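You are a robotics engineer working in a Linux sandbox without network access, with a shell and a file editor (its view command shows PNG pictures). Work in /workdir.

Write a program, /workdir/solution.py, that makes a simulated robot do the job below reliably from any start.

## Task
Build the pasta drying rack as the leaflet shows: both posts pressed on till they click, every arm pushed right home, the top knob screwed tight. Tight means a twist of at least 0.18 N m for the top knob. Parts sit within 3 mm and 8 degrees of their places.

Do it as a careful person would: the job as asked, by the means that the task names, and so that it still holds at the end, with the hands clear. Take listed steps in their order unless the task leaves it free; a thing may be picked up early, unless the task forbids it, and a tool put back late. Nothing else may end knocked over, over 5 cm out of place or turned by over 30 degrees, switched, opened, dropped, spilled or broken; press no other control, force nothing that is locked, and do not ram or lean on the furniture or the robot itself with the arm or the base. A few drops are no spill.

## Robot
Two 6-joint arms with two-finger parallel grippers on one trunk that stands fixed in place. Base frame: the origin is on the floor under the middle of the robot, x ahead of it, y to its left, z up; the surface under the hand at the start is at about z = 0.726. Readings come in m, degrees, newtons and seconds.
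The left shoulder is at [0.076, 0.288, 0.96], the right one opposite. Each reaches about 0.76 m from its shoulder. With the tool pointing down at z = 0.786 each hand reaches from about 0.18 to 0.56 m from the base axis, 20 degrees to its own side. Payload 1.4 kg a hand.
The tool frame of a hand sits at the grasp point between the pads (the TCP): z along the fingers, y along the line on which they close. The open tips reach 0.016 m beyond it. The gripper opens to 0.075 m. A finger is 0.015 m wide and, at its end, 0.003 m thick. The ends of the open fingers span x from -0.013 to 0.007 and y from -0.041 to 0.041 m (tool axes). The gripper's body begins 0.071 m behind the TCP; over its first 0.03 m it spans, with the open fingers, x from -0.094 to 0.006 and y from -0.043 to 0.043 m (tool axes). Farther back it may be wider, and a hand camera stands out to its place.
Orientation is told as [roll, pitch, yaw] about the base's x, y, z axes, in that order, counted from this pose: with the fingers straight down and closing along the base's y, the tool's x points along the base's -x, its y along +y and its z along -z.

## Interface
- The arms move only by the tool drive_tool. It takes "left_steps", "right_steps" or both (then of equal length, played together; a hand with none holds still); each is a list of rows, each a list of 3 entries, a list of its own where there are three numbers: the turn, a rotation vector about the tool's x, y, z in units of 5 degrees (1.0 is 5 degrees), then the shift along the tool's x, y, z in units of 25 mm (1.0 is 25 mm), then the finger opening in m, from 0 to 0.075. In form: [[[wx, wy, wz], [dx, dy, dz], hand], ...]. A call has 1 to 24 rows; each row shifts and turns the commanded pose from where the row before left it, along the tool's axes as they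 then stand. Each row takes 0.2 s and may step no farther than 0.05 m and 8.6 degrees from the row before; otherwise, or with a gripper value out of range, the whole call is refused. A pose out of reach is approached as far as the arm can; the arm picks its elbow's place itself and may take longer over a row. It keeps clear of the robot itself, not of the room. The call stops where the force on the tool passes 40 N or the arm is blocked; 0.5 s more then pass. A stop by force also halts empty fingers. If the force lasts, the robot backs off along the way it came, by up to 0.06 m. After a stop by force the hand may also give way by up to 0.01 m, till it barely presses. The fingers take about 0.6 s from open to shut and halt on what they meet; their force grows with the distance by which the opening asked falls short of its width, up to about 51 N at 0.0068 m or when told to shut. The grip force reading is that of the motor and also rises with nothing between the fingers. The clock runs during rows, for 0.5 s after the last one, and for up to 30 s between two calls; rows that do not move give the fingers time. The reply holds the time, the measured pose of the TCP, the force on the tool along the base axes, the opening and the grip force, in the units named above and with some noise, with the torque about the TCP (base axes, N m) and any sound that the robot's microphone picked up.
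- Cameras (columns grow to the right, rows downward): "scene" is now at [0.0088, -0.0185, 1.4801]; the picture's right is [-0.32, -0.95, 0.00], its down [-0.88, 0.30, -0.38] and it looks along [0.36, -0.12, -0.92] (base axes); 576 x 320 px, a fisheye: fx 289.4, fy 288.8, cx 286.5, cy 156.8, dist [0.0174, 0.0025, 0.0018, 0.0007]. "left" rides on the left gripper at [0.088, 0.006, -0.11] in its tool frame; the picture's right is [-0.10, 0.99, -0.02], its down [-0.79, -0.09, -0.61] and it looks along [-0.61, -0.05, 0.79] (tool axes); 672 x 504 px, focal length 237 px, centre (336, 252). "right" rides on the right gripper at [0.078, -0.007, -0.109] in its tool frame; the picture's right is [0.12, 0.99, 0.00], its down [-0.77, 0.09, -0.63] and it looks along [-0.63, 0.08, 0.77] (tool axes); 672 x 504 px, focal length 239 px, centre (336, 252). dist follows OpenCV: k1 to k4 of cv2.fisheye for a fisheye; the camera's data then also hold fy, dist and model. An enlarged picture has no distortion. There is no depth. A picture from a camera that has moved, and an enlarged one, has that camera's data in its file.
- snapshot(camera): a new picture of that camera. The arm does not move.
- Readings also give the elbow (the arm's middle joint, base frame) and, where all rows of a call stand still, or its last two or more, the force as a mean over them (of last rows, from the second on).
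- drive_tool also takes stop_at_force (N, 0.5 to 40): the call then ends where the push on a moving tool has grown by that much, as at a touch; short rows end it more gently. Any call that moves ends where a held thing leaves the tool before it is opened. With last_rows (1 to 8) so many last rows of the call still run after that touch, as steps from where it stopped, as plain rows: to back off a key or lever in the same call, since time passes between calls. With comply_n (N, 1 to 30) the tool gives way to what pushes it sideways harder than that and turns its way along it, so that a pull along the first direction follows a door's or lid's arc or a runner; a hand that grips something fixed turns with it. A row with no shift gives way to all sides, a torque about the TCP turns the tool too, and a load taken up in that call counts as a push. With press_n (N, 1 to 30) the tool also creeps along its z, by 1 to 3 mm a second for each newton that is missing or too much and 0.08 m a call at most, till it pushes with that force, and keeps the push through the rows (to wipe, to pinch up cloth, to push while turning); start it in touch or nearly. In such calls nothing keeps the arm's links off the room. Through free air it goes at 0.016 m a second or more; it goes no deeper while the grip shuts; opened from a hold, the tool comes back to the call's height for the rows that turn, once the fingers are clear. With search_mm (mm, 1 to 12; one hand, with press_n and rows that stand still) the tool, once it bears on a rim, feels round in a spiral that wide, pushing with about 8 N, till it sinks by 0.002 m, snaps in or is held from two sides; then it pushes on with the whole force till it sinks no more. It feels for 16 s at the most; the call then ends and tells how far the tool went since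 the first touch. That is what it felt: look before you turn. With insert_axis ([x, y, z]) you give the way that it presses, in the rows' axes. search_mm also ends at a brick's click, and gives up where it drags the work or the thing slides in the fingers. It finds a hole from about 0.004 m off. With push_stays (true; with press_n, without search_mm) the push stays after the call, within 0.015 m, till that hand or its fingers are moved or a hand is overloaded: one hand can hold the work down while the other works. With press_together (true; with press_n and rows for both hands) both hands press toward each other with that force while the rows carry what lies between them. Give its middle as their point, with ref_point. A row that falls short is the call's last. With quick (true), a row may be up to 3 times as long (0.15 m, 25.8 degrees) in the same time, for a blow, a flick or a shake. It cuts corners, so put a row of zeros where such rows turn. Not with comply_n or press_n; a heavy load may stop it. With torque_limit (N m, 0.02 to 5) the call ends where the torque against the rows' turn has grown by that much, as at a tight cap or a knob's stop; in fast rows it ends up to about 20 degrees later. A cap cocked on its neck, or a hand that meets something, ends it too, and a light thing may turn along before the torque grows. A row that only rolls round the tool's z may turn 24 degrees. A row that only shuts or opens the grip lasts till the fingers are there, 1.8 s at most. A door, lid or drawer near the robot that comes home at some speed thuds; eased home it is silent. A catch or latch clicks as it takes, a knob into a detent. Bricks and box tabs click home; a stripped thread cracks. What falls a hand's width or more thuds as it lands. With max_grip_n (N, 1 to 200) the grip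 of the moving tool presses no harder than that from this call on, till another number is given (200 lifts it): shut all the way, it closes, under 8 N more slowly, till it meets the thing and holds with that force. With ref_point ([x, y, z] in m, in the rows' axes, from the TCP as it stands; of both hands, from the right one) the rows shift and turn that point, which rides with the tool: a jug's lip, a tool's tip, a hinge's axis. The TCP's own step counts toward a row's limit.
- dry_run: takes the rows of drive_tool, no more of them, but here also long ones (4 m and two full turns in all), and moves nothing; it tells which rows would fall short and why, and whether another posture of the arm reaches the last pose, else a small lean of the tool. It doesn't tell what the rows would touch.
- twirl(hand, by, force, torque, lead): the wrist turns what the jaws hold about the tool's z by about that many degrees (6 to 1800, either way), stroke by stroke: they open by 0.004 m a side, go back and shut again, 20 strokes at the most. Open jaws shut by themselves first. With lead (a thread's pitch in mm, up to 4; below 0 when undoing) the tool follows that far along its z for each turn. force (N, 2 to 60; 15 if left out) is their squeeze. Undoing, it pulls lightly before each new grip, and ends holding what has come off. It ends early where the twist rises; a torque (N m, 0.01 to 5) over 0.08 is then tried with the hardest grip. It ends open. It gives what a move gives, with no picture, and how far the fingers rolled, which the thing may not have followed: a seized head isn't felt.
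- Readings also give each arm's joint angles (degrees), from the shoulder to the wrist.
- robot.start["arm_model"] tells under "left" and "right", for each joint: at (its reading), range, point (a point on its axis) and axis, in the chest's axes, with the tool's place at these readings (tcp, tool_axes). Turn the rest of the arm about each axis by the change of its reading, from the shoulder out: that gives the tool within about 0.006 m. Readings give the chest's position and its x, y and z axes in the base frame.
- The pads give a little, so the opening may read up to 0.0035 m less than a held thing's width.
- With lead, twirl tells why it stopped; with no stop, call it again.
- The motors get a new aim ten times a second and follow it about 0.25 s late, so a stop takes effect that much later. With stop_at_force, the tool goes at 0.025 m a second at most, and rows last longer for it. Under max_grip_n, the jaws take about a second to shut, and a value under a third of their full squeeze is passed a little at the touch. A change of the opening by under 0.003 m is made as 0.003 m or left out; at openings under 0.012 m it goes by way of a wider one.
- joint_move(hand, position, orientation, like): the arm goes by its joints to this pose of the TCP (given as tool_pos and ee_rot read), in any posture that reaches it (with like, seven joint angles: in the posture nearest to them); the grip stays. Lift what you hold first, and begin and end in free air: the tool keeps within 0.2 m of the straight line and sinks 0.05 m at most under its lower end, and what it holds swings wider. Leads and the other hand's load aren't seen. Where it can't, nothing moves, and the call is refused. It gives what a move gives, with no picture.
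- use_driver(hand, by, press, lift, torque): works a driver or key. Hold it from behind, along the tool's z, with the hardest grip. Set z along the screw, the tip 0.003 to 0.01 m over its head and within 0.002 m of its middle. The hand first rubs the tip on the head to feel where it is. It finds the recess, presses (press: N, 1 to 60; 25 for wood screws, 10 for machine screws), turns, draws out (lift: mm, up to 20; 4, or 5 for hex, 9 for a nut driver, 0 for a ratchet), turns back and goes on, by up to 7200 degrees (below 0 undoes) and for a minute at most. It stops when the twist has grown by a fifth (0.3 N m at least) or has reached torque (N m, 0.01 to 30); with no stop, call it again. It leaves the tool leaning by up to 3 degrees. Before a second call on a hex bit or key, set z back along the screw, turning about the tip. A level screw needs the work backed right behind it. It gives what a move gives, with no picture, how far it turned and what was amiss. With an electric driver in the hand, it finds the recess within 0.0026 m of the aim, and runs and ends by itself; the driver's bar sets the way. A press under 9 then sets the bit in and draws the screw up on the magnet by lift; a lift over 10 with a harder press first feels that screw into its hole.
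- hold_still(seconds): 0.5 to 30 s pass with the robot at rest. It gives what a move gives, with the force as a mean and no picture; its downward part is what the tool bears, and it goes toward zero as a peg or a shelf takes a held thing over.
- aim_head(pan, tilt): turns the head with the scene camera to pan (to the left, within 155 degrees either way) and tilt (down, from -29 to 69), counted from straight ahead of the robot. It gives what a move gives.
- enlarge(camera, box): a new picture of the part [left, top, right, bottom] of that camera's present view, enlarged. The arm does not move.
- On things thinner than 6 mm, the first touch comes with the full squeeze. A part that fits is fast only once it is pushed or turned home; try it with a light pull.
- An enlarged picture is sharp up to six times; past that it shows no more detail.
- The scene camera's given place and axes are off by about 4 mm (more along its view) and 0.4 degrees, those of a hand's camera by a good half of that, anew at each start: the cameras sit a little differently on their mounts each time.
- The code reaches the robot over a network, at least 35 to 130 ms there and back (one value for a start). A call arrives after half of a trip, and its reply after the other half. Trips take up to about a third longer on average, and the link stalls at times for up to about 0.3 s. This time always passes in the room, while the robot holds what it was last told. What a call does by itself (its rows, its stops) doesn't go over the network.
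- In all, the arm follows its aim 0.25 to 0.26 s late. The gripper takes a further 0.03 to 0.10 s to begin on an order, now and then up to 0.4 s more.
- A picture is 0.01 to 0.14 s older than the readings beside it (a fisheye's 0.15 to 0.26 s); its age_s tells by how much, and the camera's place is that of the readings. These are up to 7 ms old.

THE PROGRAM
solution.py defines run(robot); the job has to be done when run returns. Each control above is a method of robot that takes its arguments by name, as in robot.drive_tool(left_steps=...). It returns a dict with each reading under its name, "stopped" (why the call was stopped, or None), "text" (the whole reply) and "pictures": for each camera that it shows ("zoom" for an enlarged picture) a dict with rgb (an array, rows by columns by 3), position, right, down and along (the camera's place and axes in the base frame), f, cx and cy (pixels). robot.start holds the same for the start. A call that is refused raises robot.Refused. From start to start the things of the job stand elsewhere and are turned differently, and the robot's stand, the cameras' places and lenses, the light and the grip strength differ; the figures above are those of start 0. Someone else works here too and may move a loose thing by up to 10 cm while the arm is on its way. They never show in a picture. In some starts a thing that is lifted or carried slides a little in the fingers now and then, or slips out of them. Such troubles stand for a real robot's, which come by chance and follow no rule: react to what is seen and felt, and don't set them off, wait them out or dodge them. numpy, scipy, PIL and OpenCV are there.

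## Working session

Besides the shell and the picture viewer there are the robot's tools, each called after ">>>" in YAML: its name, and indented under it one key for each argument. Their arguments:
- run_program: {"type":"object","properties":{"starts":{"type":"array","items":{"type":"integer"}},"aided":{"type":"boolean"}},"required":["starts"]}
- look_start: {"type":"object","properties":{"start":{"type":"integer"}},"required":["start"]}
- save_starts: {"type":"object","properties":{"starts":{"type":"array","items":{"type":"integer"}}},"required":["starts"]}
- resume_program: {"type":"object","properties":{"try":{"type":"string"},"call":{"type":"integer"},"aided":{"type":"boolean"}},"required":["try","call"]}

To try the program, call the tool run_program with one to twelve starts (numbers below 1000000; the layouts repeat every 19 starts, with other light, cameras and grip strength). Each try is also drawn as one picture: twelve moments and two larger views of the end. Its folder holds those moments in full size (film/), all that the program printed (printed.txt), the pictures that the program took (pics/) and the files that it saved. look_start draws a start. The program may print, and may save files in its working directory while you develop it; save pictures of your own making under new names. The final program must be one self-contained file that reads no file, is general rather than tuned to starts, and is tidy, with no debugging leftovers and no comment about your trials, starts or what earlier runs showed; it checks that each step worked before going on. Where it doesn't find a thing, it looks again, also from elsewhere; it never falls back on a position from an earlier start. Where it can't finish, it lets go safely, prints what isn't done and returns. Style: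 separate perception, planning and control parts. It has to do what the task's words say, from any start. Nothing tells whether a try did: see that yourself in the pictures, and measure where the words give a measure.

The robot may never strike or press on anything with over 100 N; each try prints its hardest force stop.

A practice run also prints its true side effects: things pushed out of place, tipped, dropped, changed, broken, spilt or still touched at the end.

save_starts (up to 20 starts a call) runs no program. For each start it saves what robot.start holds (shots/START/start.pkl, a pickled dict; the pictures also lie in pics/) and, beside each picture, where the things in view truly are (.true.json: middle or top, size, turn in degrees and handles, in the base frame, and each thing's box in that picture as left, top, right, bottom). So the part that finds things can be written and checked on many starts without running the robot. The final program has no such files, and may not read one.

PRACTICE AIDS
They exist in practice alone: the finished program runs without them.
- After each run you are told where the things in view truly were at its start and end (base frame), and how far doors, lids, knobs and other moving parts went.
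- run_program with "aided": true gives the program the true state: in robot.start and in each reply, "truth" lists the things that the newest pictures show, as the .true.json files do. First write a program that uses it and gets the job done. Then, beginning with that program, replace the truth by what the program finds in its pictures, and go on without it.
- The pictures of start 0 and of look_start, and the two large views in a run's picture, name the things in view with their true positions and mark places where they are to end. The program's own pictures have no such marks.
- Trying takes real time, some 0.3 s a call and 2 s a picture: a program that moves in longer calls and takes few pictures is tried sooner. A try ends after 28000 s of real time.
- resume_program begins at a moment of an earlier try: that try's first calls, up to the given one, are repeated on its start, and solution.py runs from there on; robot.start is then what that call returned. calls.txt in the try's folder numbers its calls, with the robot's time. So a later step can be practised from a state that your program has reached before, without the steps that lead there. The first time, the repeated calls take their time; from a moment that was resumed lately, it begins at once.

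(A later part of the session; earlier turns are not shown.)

View /workdir/view/a.png

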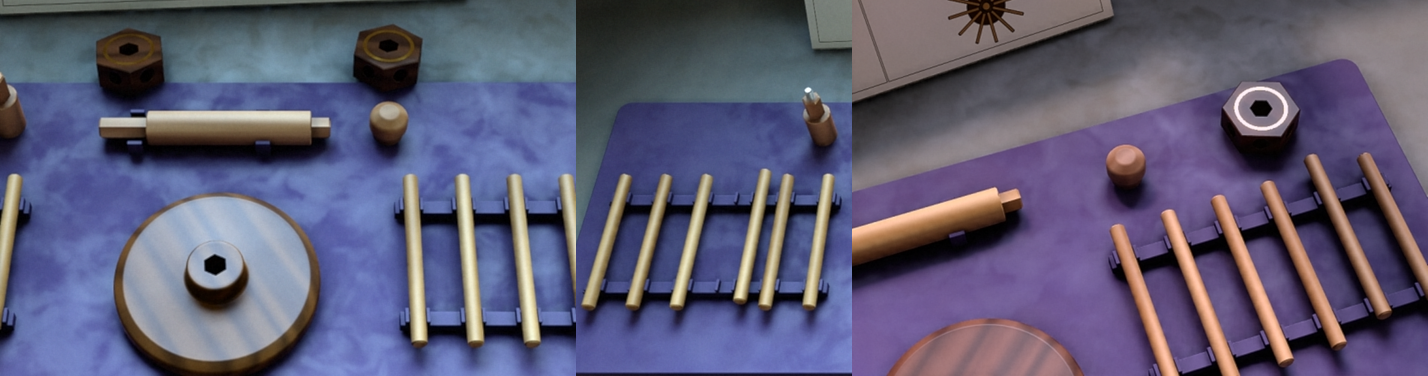

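>>> run_program:
  starts: [3,4,6,7,8,10,11,12,14,16,17,18]

```text
start 3: the program ran to its end; ended at 5 s after 11 calls; force stops 0; side effects: none; picture: runs/008_start3/film.png
truly, at the start (base frame, m): rack foot middle [0.268, -0.024, 0.756], turned 29.0 degrees; six-sided hub middle [0.564, 0.165, 0.752], turned 67.0 degrees; drying arm middle [0.37, 0.075, 0.754], turned 166.0 degrees; drying arm middle [0.392, 0.112, 0.754], turned 166.0 degrees; drying arm middle [0.39, 0.155, 0.754], turned 166.0 degrees; drying arm middle [0.4, 0.195, 0.754], turned 166.0 degrees; drying arm middle [0.41, 0.235, 0.754], turned 165.0 degrees; drying arm middle [0.42, 0.276, 0.754], turned -14.0 degrees; six-sided hub middle [0.452, -0.411, 0.748], turned -8.0 degrees; drying arm middle [0.293, -0.231, 0.754], turned 166.0 degrees; drying arm middle [0.283, -0.272, 0.754], turned 166.0 degrees; drying arm middle [0.273, -0.312, 0.754], turned 166.0 degrees; drying arm middle [0.262, -0.352, 0.754], turned 166.0 degrees; drying arm middle [0.252, -0.392, 0.754], turned 166.0 degrees; drying arm middle [0.242, -0.432, 0.754], turned 166.0 degrees; long post middle [0.452, -0.108, 0.752], turned 166.0 degrees
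truly, at the end (base frame, m): rack foot middle [0.268, -0.024, 0.756], turned 29.0 degrees; six-sided hub middle [0.564, 0.165, 0.752], turned 67.0 degrees; drying arm middle [0.37, 0.075, 0.754], turned 166.0 degrees; drying arm middle [0.392, 0.112, 0.754], turned 166.0 degrees; drying arm middle [0.39, 0.155, 0.754], turned 166.0 degrees; drying arm middle [0.4, 0.195, 0.754], turned 166.0 degrees; drying arm middle [0.41, 0.235, 0.754], turned 165.0 degrees; drying arm middle [0.42, 0.276, 0.754], turned -14.0 degrees; six-sided hub middle [0.452, -0.411, 0.748], turned -8.0 degrees; drying arm middle [0.293, -0.231, 0.754], turned 166.0 degrees; drying arm middle [0.283, -0.272, 0.754], turned 166.0 degrees; drying arm middle [0.273, -0.312, 0.754], turned 166.0 degrees; drying arm middle [0.262, -0.352, 0.754], turned 166.0 degrees; drying arm middle [0.252, -0.392, 0.754], turned 166.0 degrees; drying arm middle [0.242, -0.432, 0.754], turned 166.0 degrees; long post middle [0.452, -0.108, 0.752], turned 166.0 degrees

start 4: the program ran to its end; ended at 5 s after 11 calls; force stops 0; side effects: none; picture: runs/008_start4/film.png
truly, at the start (base frame, m): rack foot middle [0.251, -0.113, 0.756], turned 86.0 degrees; six-sided hub middle [0.502, 0.149, 0.752], turned 141.0 degrees; drying arm middle [0.329, 0.032, 0.754], turned 170.0 degrees; drying arm middle [0.347, 0.069, 0.754], turned 170.0 degrees; drying arm middle [0.339, 0.095, 0.754], turned 170.0 degrees; drying arm middle [0.35, 0.149, 0.754], turned 170.0 degrees; drying arm middle [0.358, 0.187, 0.754], turned 170.0 degrees; drying arm middle [0.365, 0.226, 0.754], turned 170.0 degrees; six-sided hub middle [0.404, -0.468, 0.752], turned -119.0 degrees; drying arm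 middle [0.274, -0.264, 0.754], turned 170.0 degrees; drying arm middle [0.267, -0.303, 0.754], turned 170.0 degrees; drying arm middle [0.26, -0.342, 0.754], turned -11.0 degrees; drying arm middle [0.253, -0.381, 0.754], turned 170.0 degrees; drying arm middle [0.245, -0.42, 0.754], turned 170.0 degrees; drying arm middle [0.238, -0.458, 0.754], turned 170.0 degrees; long post middle [0.418, -0.137, 0.753], turned 169.0 degrees
truly, at the end (base frame, m): rack foot middle [0.251, -0.113, 0.756], turned 86.0 degrees; six-sided hub middle [0.502, 0.149, 0.752], turned 141.0 degrees; drying arm middle [0.329, 0.032, 0.754], turned 170.0 degrees; drying arm middle [0.347, 0.069, 0.754], turned 170.0 degrees; drying arm middle [0.339, 0.095, 0.754], turned 170.0 degrees; drying arm middle [0.35, 0.149, 0.754], turned 170.0 degrees; drying arm middle [0.358, 0.187, 0.754], turned 170.0 degrees; drying arm middle [0.365, 0.226, 0.754], turned 170.0 degrees; six-sided hub middle [0.404, -0.468, 0.752], turned -119.0 degrees; drying arm middle [0.274, -0.264, 0.754], turned 170.0 degrees; drying arm middle [0.267, -0.303, 0.754], turned 170.0 degrees; drying arm middle [0.26, -0.342, 0.754], turned -11.0 degrees; drying arm middle [0.253, -0.381, 0.754], turned 170.0 degrees; drying arm middle [0.245, -0.42, 0.754], turned 170.0 degrees; drying arm middle [0.238, -0.458, 0.754], turned 170.0 degrees; long post middle [0.418, -0.137, 0.753], turned 169.0 degrees

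start 6: the program ran to its end; ended at 6 s after 11 calls; force stops 0; side effects: none; picture: runs/008_start6/film.png
truly, at the start (base frame, m): rack foot middle [0.294, -0.028, 0.743], turned -176.0 degrees; six-sided hub middle [0.471, 0.249, 0.735], turned -112.0 degrees; drying arm middle [0.275, 0.093, 0.741], turned -177.0 degrees; drying arm middle [0.272, 0.134, 0.741], turned -177.0 degrees; drying arm middle [0.27, 0.176, 0.741], turned -177.0 degrees; drying arm middle [0.267, 0.218, 0.741], turned -177.0 degrees; drying arm middle [0.265, 0.259, 0.741], turned -177.0 degrees; drying arm middle [0.262, 0.301, 0.741], turned -177.0 degrees; six-sided hub middle [0.5, -0.308, 0.736], turned -12.0 degrees; drying arm middle [0.293, -0.225, 0.741], turned -177.0 degrees; drying arm middle [0.296, -0.266, 0.741], turned -177.0 degrees; drying arm middle [0.298, -0.308, 0.741], turned -177.0 degrees; drying arm middle [0.301, -0.35, 0.741], turned -177.0 degrees; drying arm middle [0.303, -0.391, 0.741], turned -177.0 degrees; drying arm middle [0.306, -0.433, 0.741], turned 3.0 degrees; long post middle [0.407, -0.059, 0.74], turned -177.0 degrees
truly, at the end (base frame, m): rack foot middle [0.294, -0.028, 0.743], turned -176.0 degrees; six-sided hub middle [0.471, 0.249, 0.735], turned -112.0 degrees; drying arm middle [0.275, 0.093, 0.741], turned -177.0 degrees; drying arm middle [0.272, 0.134, 0.741], turned -177.0 degrees; drying arm middle [0.27, 0.176, 0.741], turned -177.0 degrees; drying arm middle [0.267, 0.218, 0.741], turned -177.0 degrees; drying arm middle [0.265, 0.259, 0.741], turned -177.0 degrees; drying arm middle [0.262, 0.301, 0.741], turned -177.0 degrees; six-sided hub middle [0.5, -0.308, 0.736], turned -12.0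 degrees; drying arm middle [0.293, -0.225, 0.741], turned -177.0 degrees; drying arm middle [0.296, -0.266, 0.741], turned -177.0 degrees; drying arm middle [0.298, -0.308, 0.741], turned -177.0 degrees; drying arm middle [0.301, -0.35, 0.741], turned -177.0 degrees; drying arm middle [0.303, -0.391, 0.741], turned -177.0 degrees; drying arm middle [0.306, -0.433, 0.741], turned 3.0 degrees; long post middle [0.407, -0.059, 0.74], turned -177.0 degrees

start 7: the program ran to its end; ended at 5 s after 11 calls; force stops 0; side effects: none; picture: runs/008_start7/film.png
truly, at the start (base frame, m): rack foot middle [0.291, -0.078, 0.747], turned 176.0 degrees; six-sided hub middle [0.49, 0.233, 0.743], turned 96.0 degrees; drying arm middle [0.308, 0.109, 0.745], turned -1.0 degrees; drying arm middle [0.309, 0.151, 0.745], turned 179.0 degrees; drying arm middle [0.309, 0.192, 0.745], turned 179.0 degrees; drying arm middle [0.31, 0.233, 0.745], turned 179.0 degrees; drying arm middle [0.31, 0.275, 0.745], turned 179.0 degrees; drying arm middle [0.311, 0.316, 0.745], turned 179.0 degrees; six-sided hub middle [0.464, -0.331, 0.743], turned 114.0 degrees; drying arm middle [0.304, -0.207, 0.745], turned -1.0 degrees; drying arm middle [0.304, -0.248, 0.745], turned 179.0 degrees; drying arm middle [0.303, -0.289, 0.745], turned 179.0 degrees; drying arm middle [0.303, -0.331, 0.745], turned 179.0 degrees; drying arm middle [0.302, -0.372, 0.745], turned 179.0 degrees; drying arm middle [0.302, -0.414, 0.745], turned 179.0 degrees; long post middle [0.429, -0.05, 0.744], turned -180.0 degrees
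truly, at the end (base frame, m): rack foot middle [0.291, -0.078, 0.747], turned 176.0 degrees; six-sided hub middle [0.49, 0.233, 0.743], turned 96.0 degrees; drying arm middle [0.308, 0.109, 0.745], turned -1.0 degrees; drying arm middle [0.309, 0.151, 0.745], turned 179.0 degrees; drying arm middle [0.309, 0.192, 0.745], turned 179.0 degrees; drying arm middle [0.31, 0.233, 0.745], turned 179.0 degrees; drying arm middle [0.31, 0.275, 0.745], turned 179.0 degrees; drying arm middle [0.311, 0.316, 0.745], turned 179.0 degrees; six-sided hub middle [0.464, -0.331, 0.743], turned 114.0 degrees; drying arm middle [0.304, -0.207, 0.745], turned -1.0 degrees; drying arm middle [0.304, -0.248, 0.745], turned 179.0 degrees; drying arm middle [0.303, -0.289, 0.745], turned 179.0 degrees; drying arm middle [0.303, -0.331, 0.745], turned 179.0 degrees; drying arm middle [0.302, -0.372, 0.745], turned 179.0 degrees; drying arm middle [0.302, -0.414, 0.745], turned 179.0 degrees; long post middle [0.429, -0.05, 0.744], turned -180.0 degrees

start 8: the program ran to its end; ended at 6 s after 11 calls; force stops 0; side effects: none; picture: runs/008_start8/film.png
truly, at the start (base frame, m): rack foot middle [0.337, 0.07, 0.743], turned -85.0 degrees; six-sided hub middle [0.497, 0.373, 0.73], turned -113.0 degrees; drying arm middle [0.312, 0.225, 0.741], turned -172.0 degrees; drying arm middle [0.306, 0.264, 0.741], turned -172.0 degrees; drying arm middle [0.301, 0.303, 0.741], turned -172.0 degrees; drying arm middle [0.296, 0.341, 0.741], turned 8.0 degrees; drying arm middle [0.29, 0.38, 0.741], turned -172.0 degrees; drying arm middle [0.285, 0.419, 0.741], turned -172.0 degrees; six-sided hub middle [0.558, -0.131, 0.735], turned -15.0 degrees; drying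 arm middle [0.353, -0.07, 0.741], turned -172.0 degrees; drying arm middle [0.358, -0.109, 0.741], turned -172.0 degrees; drying arm middle [0.364, -0.147, 0.741], turned -172.0 degrees; drying arm middle [0.369, -0.186, 0.741], turned -172.0 degrees; drying arm middle [0.379, -0.224, 0.741], turned -172.0 degrees; drying arm middle [0.38, -0.264, 0.741], turned -172.0 degrees; long post middle [0.447, 0.094, 0.74], turned -171.0 degrees
truly, at the end (base frame, m): rack foot middle [0.337, 0.07, 0.743], turned -85.0 degrees; six-sided hub middle [0.497, 0.373, 0.73], turned -113.0 degrees; drying arm middle [0.312, 0.225, 0.741], turned -172.0 degrees; drying arm middle [0.306, 0.264, 0.741], turned -172.0 degrees; drying arm middle [0.301, 0.303, 0.741], turned -172.0 degrees; drying arm middle [0.296, 0.341, 0.741], turned 8.0 degrees; drying arm middle [0.29, 0.38, 0.741], turned -172.0 degrees; drying arm middle [0.285, 0.419, 0.741], turned -172.0 degrees; six-sided hub middle [0.558, -0.131, 0.735], turned -15.0 degrees; drying arm middle [0.353, -0.07, 0.741], turned -172.0 degrees; drying arm middle [0.358, -0.109, 0.741], turned -172.0 degrees; drying arm middle [0.364, -0.147, 0.741], turned -172.0 degrees; drying arm middle [0.369, -0.186, 0.741], turned -172.0 degrees; drying arm middle [0.379, -0.224, 0.741], turned -172.0 degrees; drying arm middle [0.38, -0.264, 0.741], turned -172.0 degrees; long post middle [0.447, 0.094, 0.74], turned -171.0 degrees

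start 10: the program ran to its end; ended at 6 s after 11 calls; force stops 0; side effects: none; picture: runs/008_start10/film.png
truly, at the start (base frame, m): rack foot middle [0.296, -0.091, 0.751], turned -139.0 degrees; six-sided hub middle [0.456, 0.365, 0.738], turned -89.0 degrees; drying arm middle [0.386, 0.102, 0.749], turned 178.0 degrees; drying arm middle [0.388, 0.142, 0.749], turned 178.0 degrees; drying arm middle [0.389, 0.182, 0.749], turned 178.0 degrees; drying arm middle [0.39, 0.221, 0.749], turned 178.0 degrees; drying arm middle [0.392, 0.261, 0.749], turned 178.0 degrees; drying arm middle [0.393, 0.301, 0.749], turned 178.0 degrees; six-sided hub middle [0.585, -0.322, 0.738], turned -157.0 degrees; drying arm middle [0.375, -0.201, 0.749], turned 178.0 degrees; drying arm middle [0.374, -0.241, 0.749], turned 178.0 degrees; drying arm middle [0.373, -0.281, 0.749], turned 178.0 degrees; drying arm middle [0.371, -0.32, 0.749], turned 178.0 degrees; drying arm middle [0.37, -0.36, 0.749], turned 178.0 degrees; drying arm middle [0.366, -0.384, 0.749], turned 178.0 degrees; long post middle [0.499, -0.054, 0.748], turned 180.0 degrees
truly, at the end (base frame, m): rack foot middle [0.296, -0.091, 0.751], turned -139.0 degrees; six-sided hub middle [0.456, 0.365, 0.738], turned -89.0 degrees; drying arm middle [0.386, 0.102, 0.749], turned 178.0 degrees; drying arm middle [0.388, 0.142, 0.749], turned 178.0 degrees; drying arm middle [0.389, 0.182, 0.749], turned 178.0 degrees; drying arm middle [0.39, 0.221, 0.749], turned 178.0 degrees; drying arm middle [0.392, 0.261, 0.749], turned 178.0 degrees; drying arm middle [0.393, 0.301, 0.749], turned 178.0 degrees; six-sided hub middle [0.585, -0.322, 0.738], turned -157.0 degrees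; drying arm middle [0.375, -0.201, 0.749], turned 178.0 degrees; drying arm middle [0.374, -0.241, 0.749], turned 178.0 degrees; drying arm middle [0.373, -0.281, 0.749], turned 178.0 degrees; drying arm middle [0.371, -0.32, 0.749], turned 178.0 degrees; drying arm middle [0.37, -0.36, 0.749], turned 178.0 degrees; drying arm middle [0.366, -0.384, 0.749], turned 178.0 degrees; long post middle [0.499, -0.054, 0.748], turned 180.0 degrees

start 11: the program ran to its end; ended at 5 s after 11 calls; force stops 0; side effects: none; picture: runs/008_start11/film.png
truly, at the start (base frame, m): rack foot middle [0.336, -0.074, 0.757], turned 144.0 degrees; six-sided hub middle [0.578, -0.024, 0.75], turned 126.0 degrees; drying arm middle [0.396, 0.072, 0.755], turned 171.0 degrees; drying arm middle [0.402, 0.112, 0.755], turned 171.0 degrees; drying arm middle [0.409, 0.152, 0.755], turned 171.0 degrees; drying arm middle [0.415, 0.192, 0.755], turned 171.0 degrees; drying arm middle [0.421, 0.233, 0.755], turned 171.0 degrees; drying arm middle [0.427, 0.273, 0.755], turned 171.0 degrees; six-sided hub middle [0.495, -0.377, 0.753], turned 27.0 degrees; drying arm middle [0.35, -0.235, 0.755], turned -9.0 degrees; drying arm middle [0.344, -0.275, 0.755], turned 171.0 degrees; drying arm middle [0.338, -0.315, 0.755], turned 171.0 degrees; drying arm middle [0.332, -0.356, 0.755], turned 171.0 degrees; drying arm middle [0.326, -0.396, 0.755], turned 171.0 degrees; drying arm middle [0.32, -0.436, 0.755], turned 171.0 degrees; long post middle [0.493, -0.1, 0.754], turned -9.0 degrees
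truly, at the end (base frame, m): rack foot middle [0.336, -0.074, 0.757], turned 144.0 degrees; six-sided hub middle [0.578, -0.024, 0.75], turned 126.0 degrees; drying arm middle [0.396, 0.072, 0.755], turned 171.0 degrees; drying arm middle [0.402, 0.112, 0.755], turned 171.0 degrees; drying arm middle [0.409, 0.152, 0.755], turned 171.0 degrees; drying arm middle [0.415, 0.192, 0.755], turned 171.0 degrees; drying arm middle [0.421, 0.233, 0.755], turned 171.0 degrees; drying arm middle [0.427, 0.273, 0.755], turned 171.0 degrees; six-sided hub middle [0.495, -0.377, 0.753], turned 27.0 degrees; drying arm middle [0.35, -0.235, 0.755], turned -9.0 degrees; drying arm middle [0.344, -0.275, 0.755], turned 171.0 degrees; drying arm middle [0.338, -0.315, 0.755], turned 171.0 degrees; drying arm middle [0.332, -0.356, 0.755], turned 171.0 degrees; drying arm middle [0.326, -0.396, 0.755], turned 171.0 degrees; drying arm middle [0.32, -0.436, 0.755], turned 171.0 degrees; long post middle [0.493, -0.1, 0.754], turned -9.0 degrees

start 12: the program ran to its end; ended at 5 s after 11 calls; force stops 0; side effects: none; picture: runs/008_start12/film.png
truly, at the start (base frame, m): rack foot middle [0.315, 0.119, 0.757], turned 151.0 degrees; six-sided hub middle [0.462, 0.42, 0.753], turned 73.0 degrees; drying arm middle [0.322, 0.287, 0.755], turned 10.0 degrees; drying arm middle [0.315, 0.328, 0.755], turned -170.0 degrees; drying arm middle [0.308, 0.37, 0.755], turned -170.0 degrees; drying arm middle [0.301, 0.411, 0.755], turned -170.0 degrees; drying arm middle [0.294, 0.452, 0.755], turned -170.0 degrees; drying arm middle [0.287, 0.493, 0.755], turned -170.0 degrees; six-sided hub middle [0.602, -0.134, 0.749], turned 161.0 degrees; drying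 arm middle [0.374, -0.026, 0.755], turned 10.0 degrees; drying arm middle [0.381, -0.067, 0.755], turned -170.0 degrees; drying arm middle [0.388, -0.108, 0.755], turned -170.0 degrees; drying arm middle [0.395, -0.149, 0.755], turned -170.0 degrees; drying arm middle [0.402, -0.19, 0.755], turned -170.0 degrees; drying arm middle [0.409, -0.231, 0.755], turned -170.0 degrees; long post middle [0.471, 0.151, 0.754], turned 8.0 degrees
truly, at the end (base frame, m): rack foot middle [0.315, 0.119, 0.757], turned 151.0 degrees; six-sided hub middle [0.462, 0.42, 0.753], turned 73.0 degrees; drying arm middle [0.322, 0.287, 0.755], turned 10.0 degrees; drying arm middle [0.315, 0.328, 0.755], turned -170.0 degrees; drying arm middle [0.308, 0.37, 0.755], turned -170.0 degrees; drying arm middle [0.301, 0.411, 0.755], turned -170.0 degrees; drying arm middle [0.294, 0.452, 0.755], turned -170.0 degrees; drying arm middle [0.287, 0.493, 0.755], turned -170.0 degrees; six-sided hub middle [0.602, -0.134, 0.749], turned 161.0 degrees; drying arm middle [0.374, -0.026, 0.755], turned 10.0 degrees; drying arm middle [0.381, -0.067, 0.755], turned -170.0 degrees; drying arm middle [0.388, -0.108, 0.755], turned -170.0 degrees; drying arm middle [0.395, -0.149, 0.755], turned -170.0 degrees; drying arm middle [0.402, -0.19, 0.755], turned -170.0 degrees; drying arm middle [0.409, -0.231, 0.755], turned -170.0 degrees; long post middle [0.471, 0.151, 0.754], turned 8.0 degrees

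start 14: the program ran to its end; ended at 5 s after 11 calls; force stops 0; side effects: none; picture: runs/008_start14/film.png
truly, at the start (base frame, m): rack foot middle [0.359, -0.046, 0.741], turned 94.0 degrees; six-sided hub middle [0.583, 0.257, 0.737], turned 61.0 degrees; drying arm middle [0.424, 0.144, 0.739], turned 168.0 degrees; drying arm middle [0.432, 0.184, 0.739], turned 168.0 degrees; drying arm middle [0.441, 0.224, 0.739], turned 168.0 degrees; drying arm middle [0.449, 0.263, 0.739], turned 168.0 degrees; drying arm middle [0.457, 0.303, 0.739], turned 168.0 degrees; drying arm middle [0.465, 0.343, 0.739], turned 168.0 degrees; six-sided hub middle [0.447, -0.404, 0.737], turned -61.0 degrees; drying arm middle [0.362, -0.158, 0.739], turned 168.0 degrees; drying arm middle [0.354, -0.198, 0.739], turned 168.0 degrees; drying arm middle [0.346, -0.237, 0.739], turned 168.0 degrees; drying arm middle [0.337, -0.277, 0.739], turned 168.0 degrees; drying arm middle [0.329, -0.317, 0.739], turned 168.0 degrees; drying arm middle [0.321, -0.356, 0.739], turned 168.0 degrees; long post middle [0.511, -0.031, 0.738], turned -12.0 degrees
truly, at the end (base frame, m): rack foot middle [0.359, -0.046, 0.741], turned 94.0 degrees; six-sided hub middle [0.583, 0.257, 0.737], turned 61.0 degrees; drying arm middle [0.424, 0.144, 0.739], turned 168.0 degrees; drying arm middle [0.432, 0.184, 0.739], turned 168.0 degrees; drying arm middle [0.441, 0.224, 0.739], turned 168.0 degrees; drying arm middle [0.449, 0.263, 0.739], turned 168.0 degrees; drying arm middle [0.457, 0.303, 0.739], turned 168.0 degrees; drying arm middle [0.465, 0.343, 0.739], turned 168.0 degrees; six-sided hub middle [0.447, -0.404, 0.737], turned -61.0 degrees; drying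 arm middle [0.362, -0.158, 0.739], turned 168.0 degrees; drying arm middle [0.354, -0.198, 0.739], turned 168.0 degrees; drying arm middle [0.346, -0.237, 0.739], turned 168.0 degrees; drying arm middle [0.337, -0.277, 0.739], turned 168.0 degrees; drying arm middle [0.329, -0.317, 0.739], turned 168.0 degrees; drying arm middle [0.321, -0.356, 0.739], turned 168.0 degrees; long post middle [0.511, -0.031, 0.738], turned -12.0 degrees

start 16: the program ran to its end; ended at 5 s after 11 calls; force stops 0; side effects: none; picture: runs/008_start16/film.png
truly, at the start (base frame, m): rack foot middle [0.251, 0.048, 0.753], turned 20.0 degrees; six-sided hub middle [0.5, 0.338, 0.744], turned 176.0 degrees; drying arm middle [0.293, 0.197, 0.75], turned -170.0 degrees; drying arm middle [0.298, 0.248, 0.75], turned -179.0 degrees; drying arm middle [0.297, 0.289, 0.75], turned -179.0 degrees; drying arm middle [0.296, 0.33, 0.75], turned -179.0 degrees; drying arm middle [0.296, 0.371, 0.75], turned -179.0 degrees; drying arm middle [0.295, 0.413, 0.75], turned 1.0 degrees; six-sided hub middle [0.466, -0.195, 0.749], turned 63.0 degrees; drying arm middle [0.304, -0.108, 0.75], turned -179.0 degrees; drying arm middle [0.305, -0.149, 0.75], turned -179.0 degrees; drying arm middle [0.305, -0.19, 0.75], turned -179.0 degrees; drying arm middle [0.306, -0.232, 0.75], turned -179.0 degrees; drying arm middle [0.307, -0.273, 0.75], turned -179.0 degrees; drying arm middle [0.307, -0.314, 0.75], turned -179.0 degrees; long post middle [0.424, 0.051, 0.749], turned -179.0 degrees
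truly, at the end (base frame, m): rack foot middle [0.251, 0.048, 0.753], turned 20.0 degrees; six-sided hub middle [0.5, 0.338, 0.744], turned 176.0 degrees; drying arm middle [0.293, 0.197, 0.75], turned -170.0 degrees; drying arm middle [0.298, 0.248, 0.75], turned -179.0 degrees; drying arm middle [0.297, 0.289, 0.75], turned -179.0 degrees; drying arm middle [0.296, 0.33, 0.75], turned -179.0 degrees; drying arm middle [0.296, 0.371, 0.75], turned -179.0 degrees; drying arm middle [0.295, 0.413, 0.75], turned 1.0 degrees; six-sided hub middle [0.466, -0.195, 0.749], turned 63.0 degrees; drying arm middle [0.304, -0.108, 0.75], turned -179.0 degrees; drying arm middle [0.305, -0.149, 0.75], turned -179.0 degrees; drying arm middle [0.305, -0.19, 0.75], turned -179.0 degrees; drying arm middle [0.306, -0.232, 0.75], turned -179.0 degrees; drying arm middle [0.307, -0.273, 0.75], turned -179.0 degrees; drying arm middle [0.307, -0.314, 0.75], turned -179.0 degrees; long post middle [0.424, 0.051, 0.749], turned -179.0 degrees

start 17: the program ran to its end; ended at 4 s after 11 calls; force stops 0; side effects: none; picture: runs/008_start17/film.png
truly, at the start (base frame, m): rack foot middle [0.455, 0.075, 0.756], turned 80.0 degrees; six-sided hub middle [0.641, 0.253, 0.752], turned 39.0 degrees; drying arm middle [0.503, 0.166, 0.754], turned 174.0 degrees; drying arm middle [0.507, 0.205, 0.754], turned 174.0 degrees; drying arm middle [0.511, 0.244, 0.754], turned 174.0 degrees; drying arm middle [0.515, 0.283, 0.754], turned 174.0 degrees; drying arm middle [0.52, 0.322, 0.754], turned 174.0 degrees; drying arm middle [0.524, 0.361, 0.754], turned 174.0 degrees; six-sided hub middle [0.608, -0.201, 0.752], turned 22.0 degrees; drying arm middle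 [0.471, -0.13, 0.754], turned -6.0 degrees; drying arm middle [0.467, -0.169, 0.754], turned 174.0 degrees; drying arm middle [0.463, -0.208, 0.754], turned 174.0 degrees; drying arm middle [0.458, -0.247, 0.754], turned 174.0 degrees; drying arm middle [0.454, -0.286, 0.754], turned 174.0 degrees; drying arm middle [0.45, -0.325, 0.754], turned 174.0 degrees; long post middle [0.603, 0.006, 0.753], turned 174.0 degrees
truly, at the end (base frame, m): rack foot middle [0.455, 0.075, 0.756], turned 80.0 degrees; six-sided hub middle [0.641, 0.253, 0.752], turned 39.0 degrees; drying arm middle [0.503, 0.166, 0.754], turned 174.0 degrees; drying arm middle [0.507, 0.205, 0.754], turned 174.0 degrees; drying arm middle [0.511, 0.244, 0.754], turned 174.0 degrees; drying arm middle [0.515, 0.283, 0.754], turned 174.0 degrees; drying arm middle [0.52, 0.322, 0.754], turned 174.0 degrees; drying arm middle [0.524, 0.361, 0.754], turned 174.0 degrees; six-sided hub middle [0.608, -0.201, 0.752], turned 22.0 degrees; drying arm middle [0.471, -0.13, 0.754], turned -6.0 degrees; drying arm middle [0.467, -0.169, 0.754], turned 174.0 degrees; drying arm middle [0.463, -0.208, 0.754], turned 174.0 degrees; drying arm middle [0.458, -0.247, 0.754], turned 174.0 degrees; drying arm middle [0.454, -0.286, 0.754], turned 174.0 degrees; drying arm middle [0.45, -0.325, 0.754], turned 174.0 degrees; long post middle [0.603, 0.006, 0.753], turned 174.0 degrees

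start 18: the program ran to its end; ended at 5 s after 11 calls; force stops 0; side effects: none; picture: runs/008_start18/film.png
truly, at the start (base frame, m): rack foot middle [0.337, -0.034, 0.754], turned 89.0 degrees; six-sided hub middle [0.511, 0.241, 0.75], turned 101.0 degrees; drying arm middle [0.372, 0.103, 0.752], turned -171.0 degrees; drying arm middle [0.366, 0.143, 0.752], turned -171.0 degrees; drying arm middle [0.36, 0.184, 0.752], turned -171.0 degrees; drying arm middle [0.353, 0.225, 0.752], turned -171.0 degrees; drying arm middle [0.347, 0.265, 0.752], turned -171.0 degrees; drying arm middle [0.34, 0.306, 0.752], turned -171.0 degrees; six-sided hub middle [0.609, -0.294, 0.75], turned -68.0 degrees; drying arm middle [0.421, -0.207, 0.752], turned -171.0 degrees; drying arm middle [0.428, -0.247, 0.752], turned 10.0 degrees; drying arm middle [0.434, -0.288, 0.752], turned -171.0 degrees; drying arm middle [0.441, -0.329, 0.752], turned -171.0 degrees; drying arm middle [0.447, -0.369, 0.752], turned -171.0 degrees; drying arm middle [0.454, -0.41, 0.752], turned -171.0 degrees; long post middle [0.518, -0.033, 0.751], turned 8.0 degrees
truly, at the end (base frame, m): rack foot middle [0.337, -0.034, 0.754], turned 89.0 degrees; six-sided hub middle [0.511, 0.241, 0.75], turned 101.0 degrees; drying arm middle [0.372, 0.103, 0.752], turned -171.0 degrees; drying arm middle [0.366, 0.143, 0.752], turned -171.0 degrees; drying arm middle [0.36, 0.184, 0.752], turned -171.0 degrees; drying arm middle [0.353, 0.225, 0.752], turned -171.0 degrees; drying arm middle [0.347, 0.265, 0.752], turned -171.0 degrees; drying arm middle [0.34, 0.306, 0.752], turned -171.0 degrees; six-sided hub middle [0.609, -0.294, 0.75], turned -68.0 degrees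; drying arm middle [0.421, -0.207, 0.752], turned -171.0 degrees; drying arm middle [0.428, -0.247, 0.752], turned 10.0 degrees; drying arm middle [0.434, -0.288, 0.752], turned -171.0 degrees; drying arm middle [0.441, -0.329, 0.752], turned -171.0 degrees; drying arm middle [0.447, -0.369, 0.752], turned -171.0 degrees; drying arm middle [0.454, -0.41, 0.752], turned -171.0 degrees; long post middle [0.518, -0.033, 0.751], turned 8.0 degrees
```

```bash
cd /workdir; python3 -c "
import cv2,glob,numpy as np,pickle
I=[]
for r in sorted(glob.glob('runs/008*/log.pkl')):
    a=pickle.load(open(r,'rb'))[1]['rgb'][170:450,:,::-1].copy();a=(255*(a/255.)**0.75).astype(np.uint8);cv2.putText(a,r[5:-8],(3,14),0,0.5,(0,255,255),1);I.append(a)
cv2.imwrite('view/a.png',np.vstack([np.hstack(I[i:i+3]) for i in (0,3,6,9)]))"
```

```text
(no output)
```

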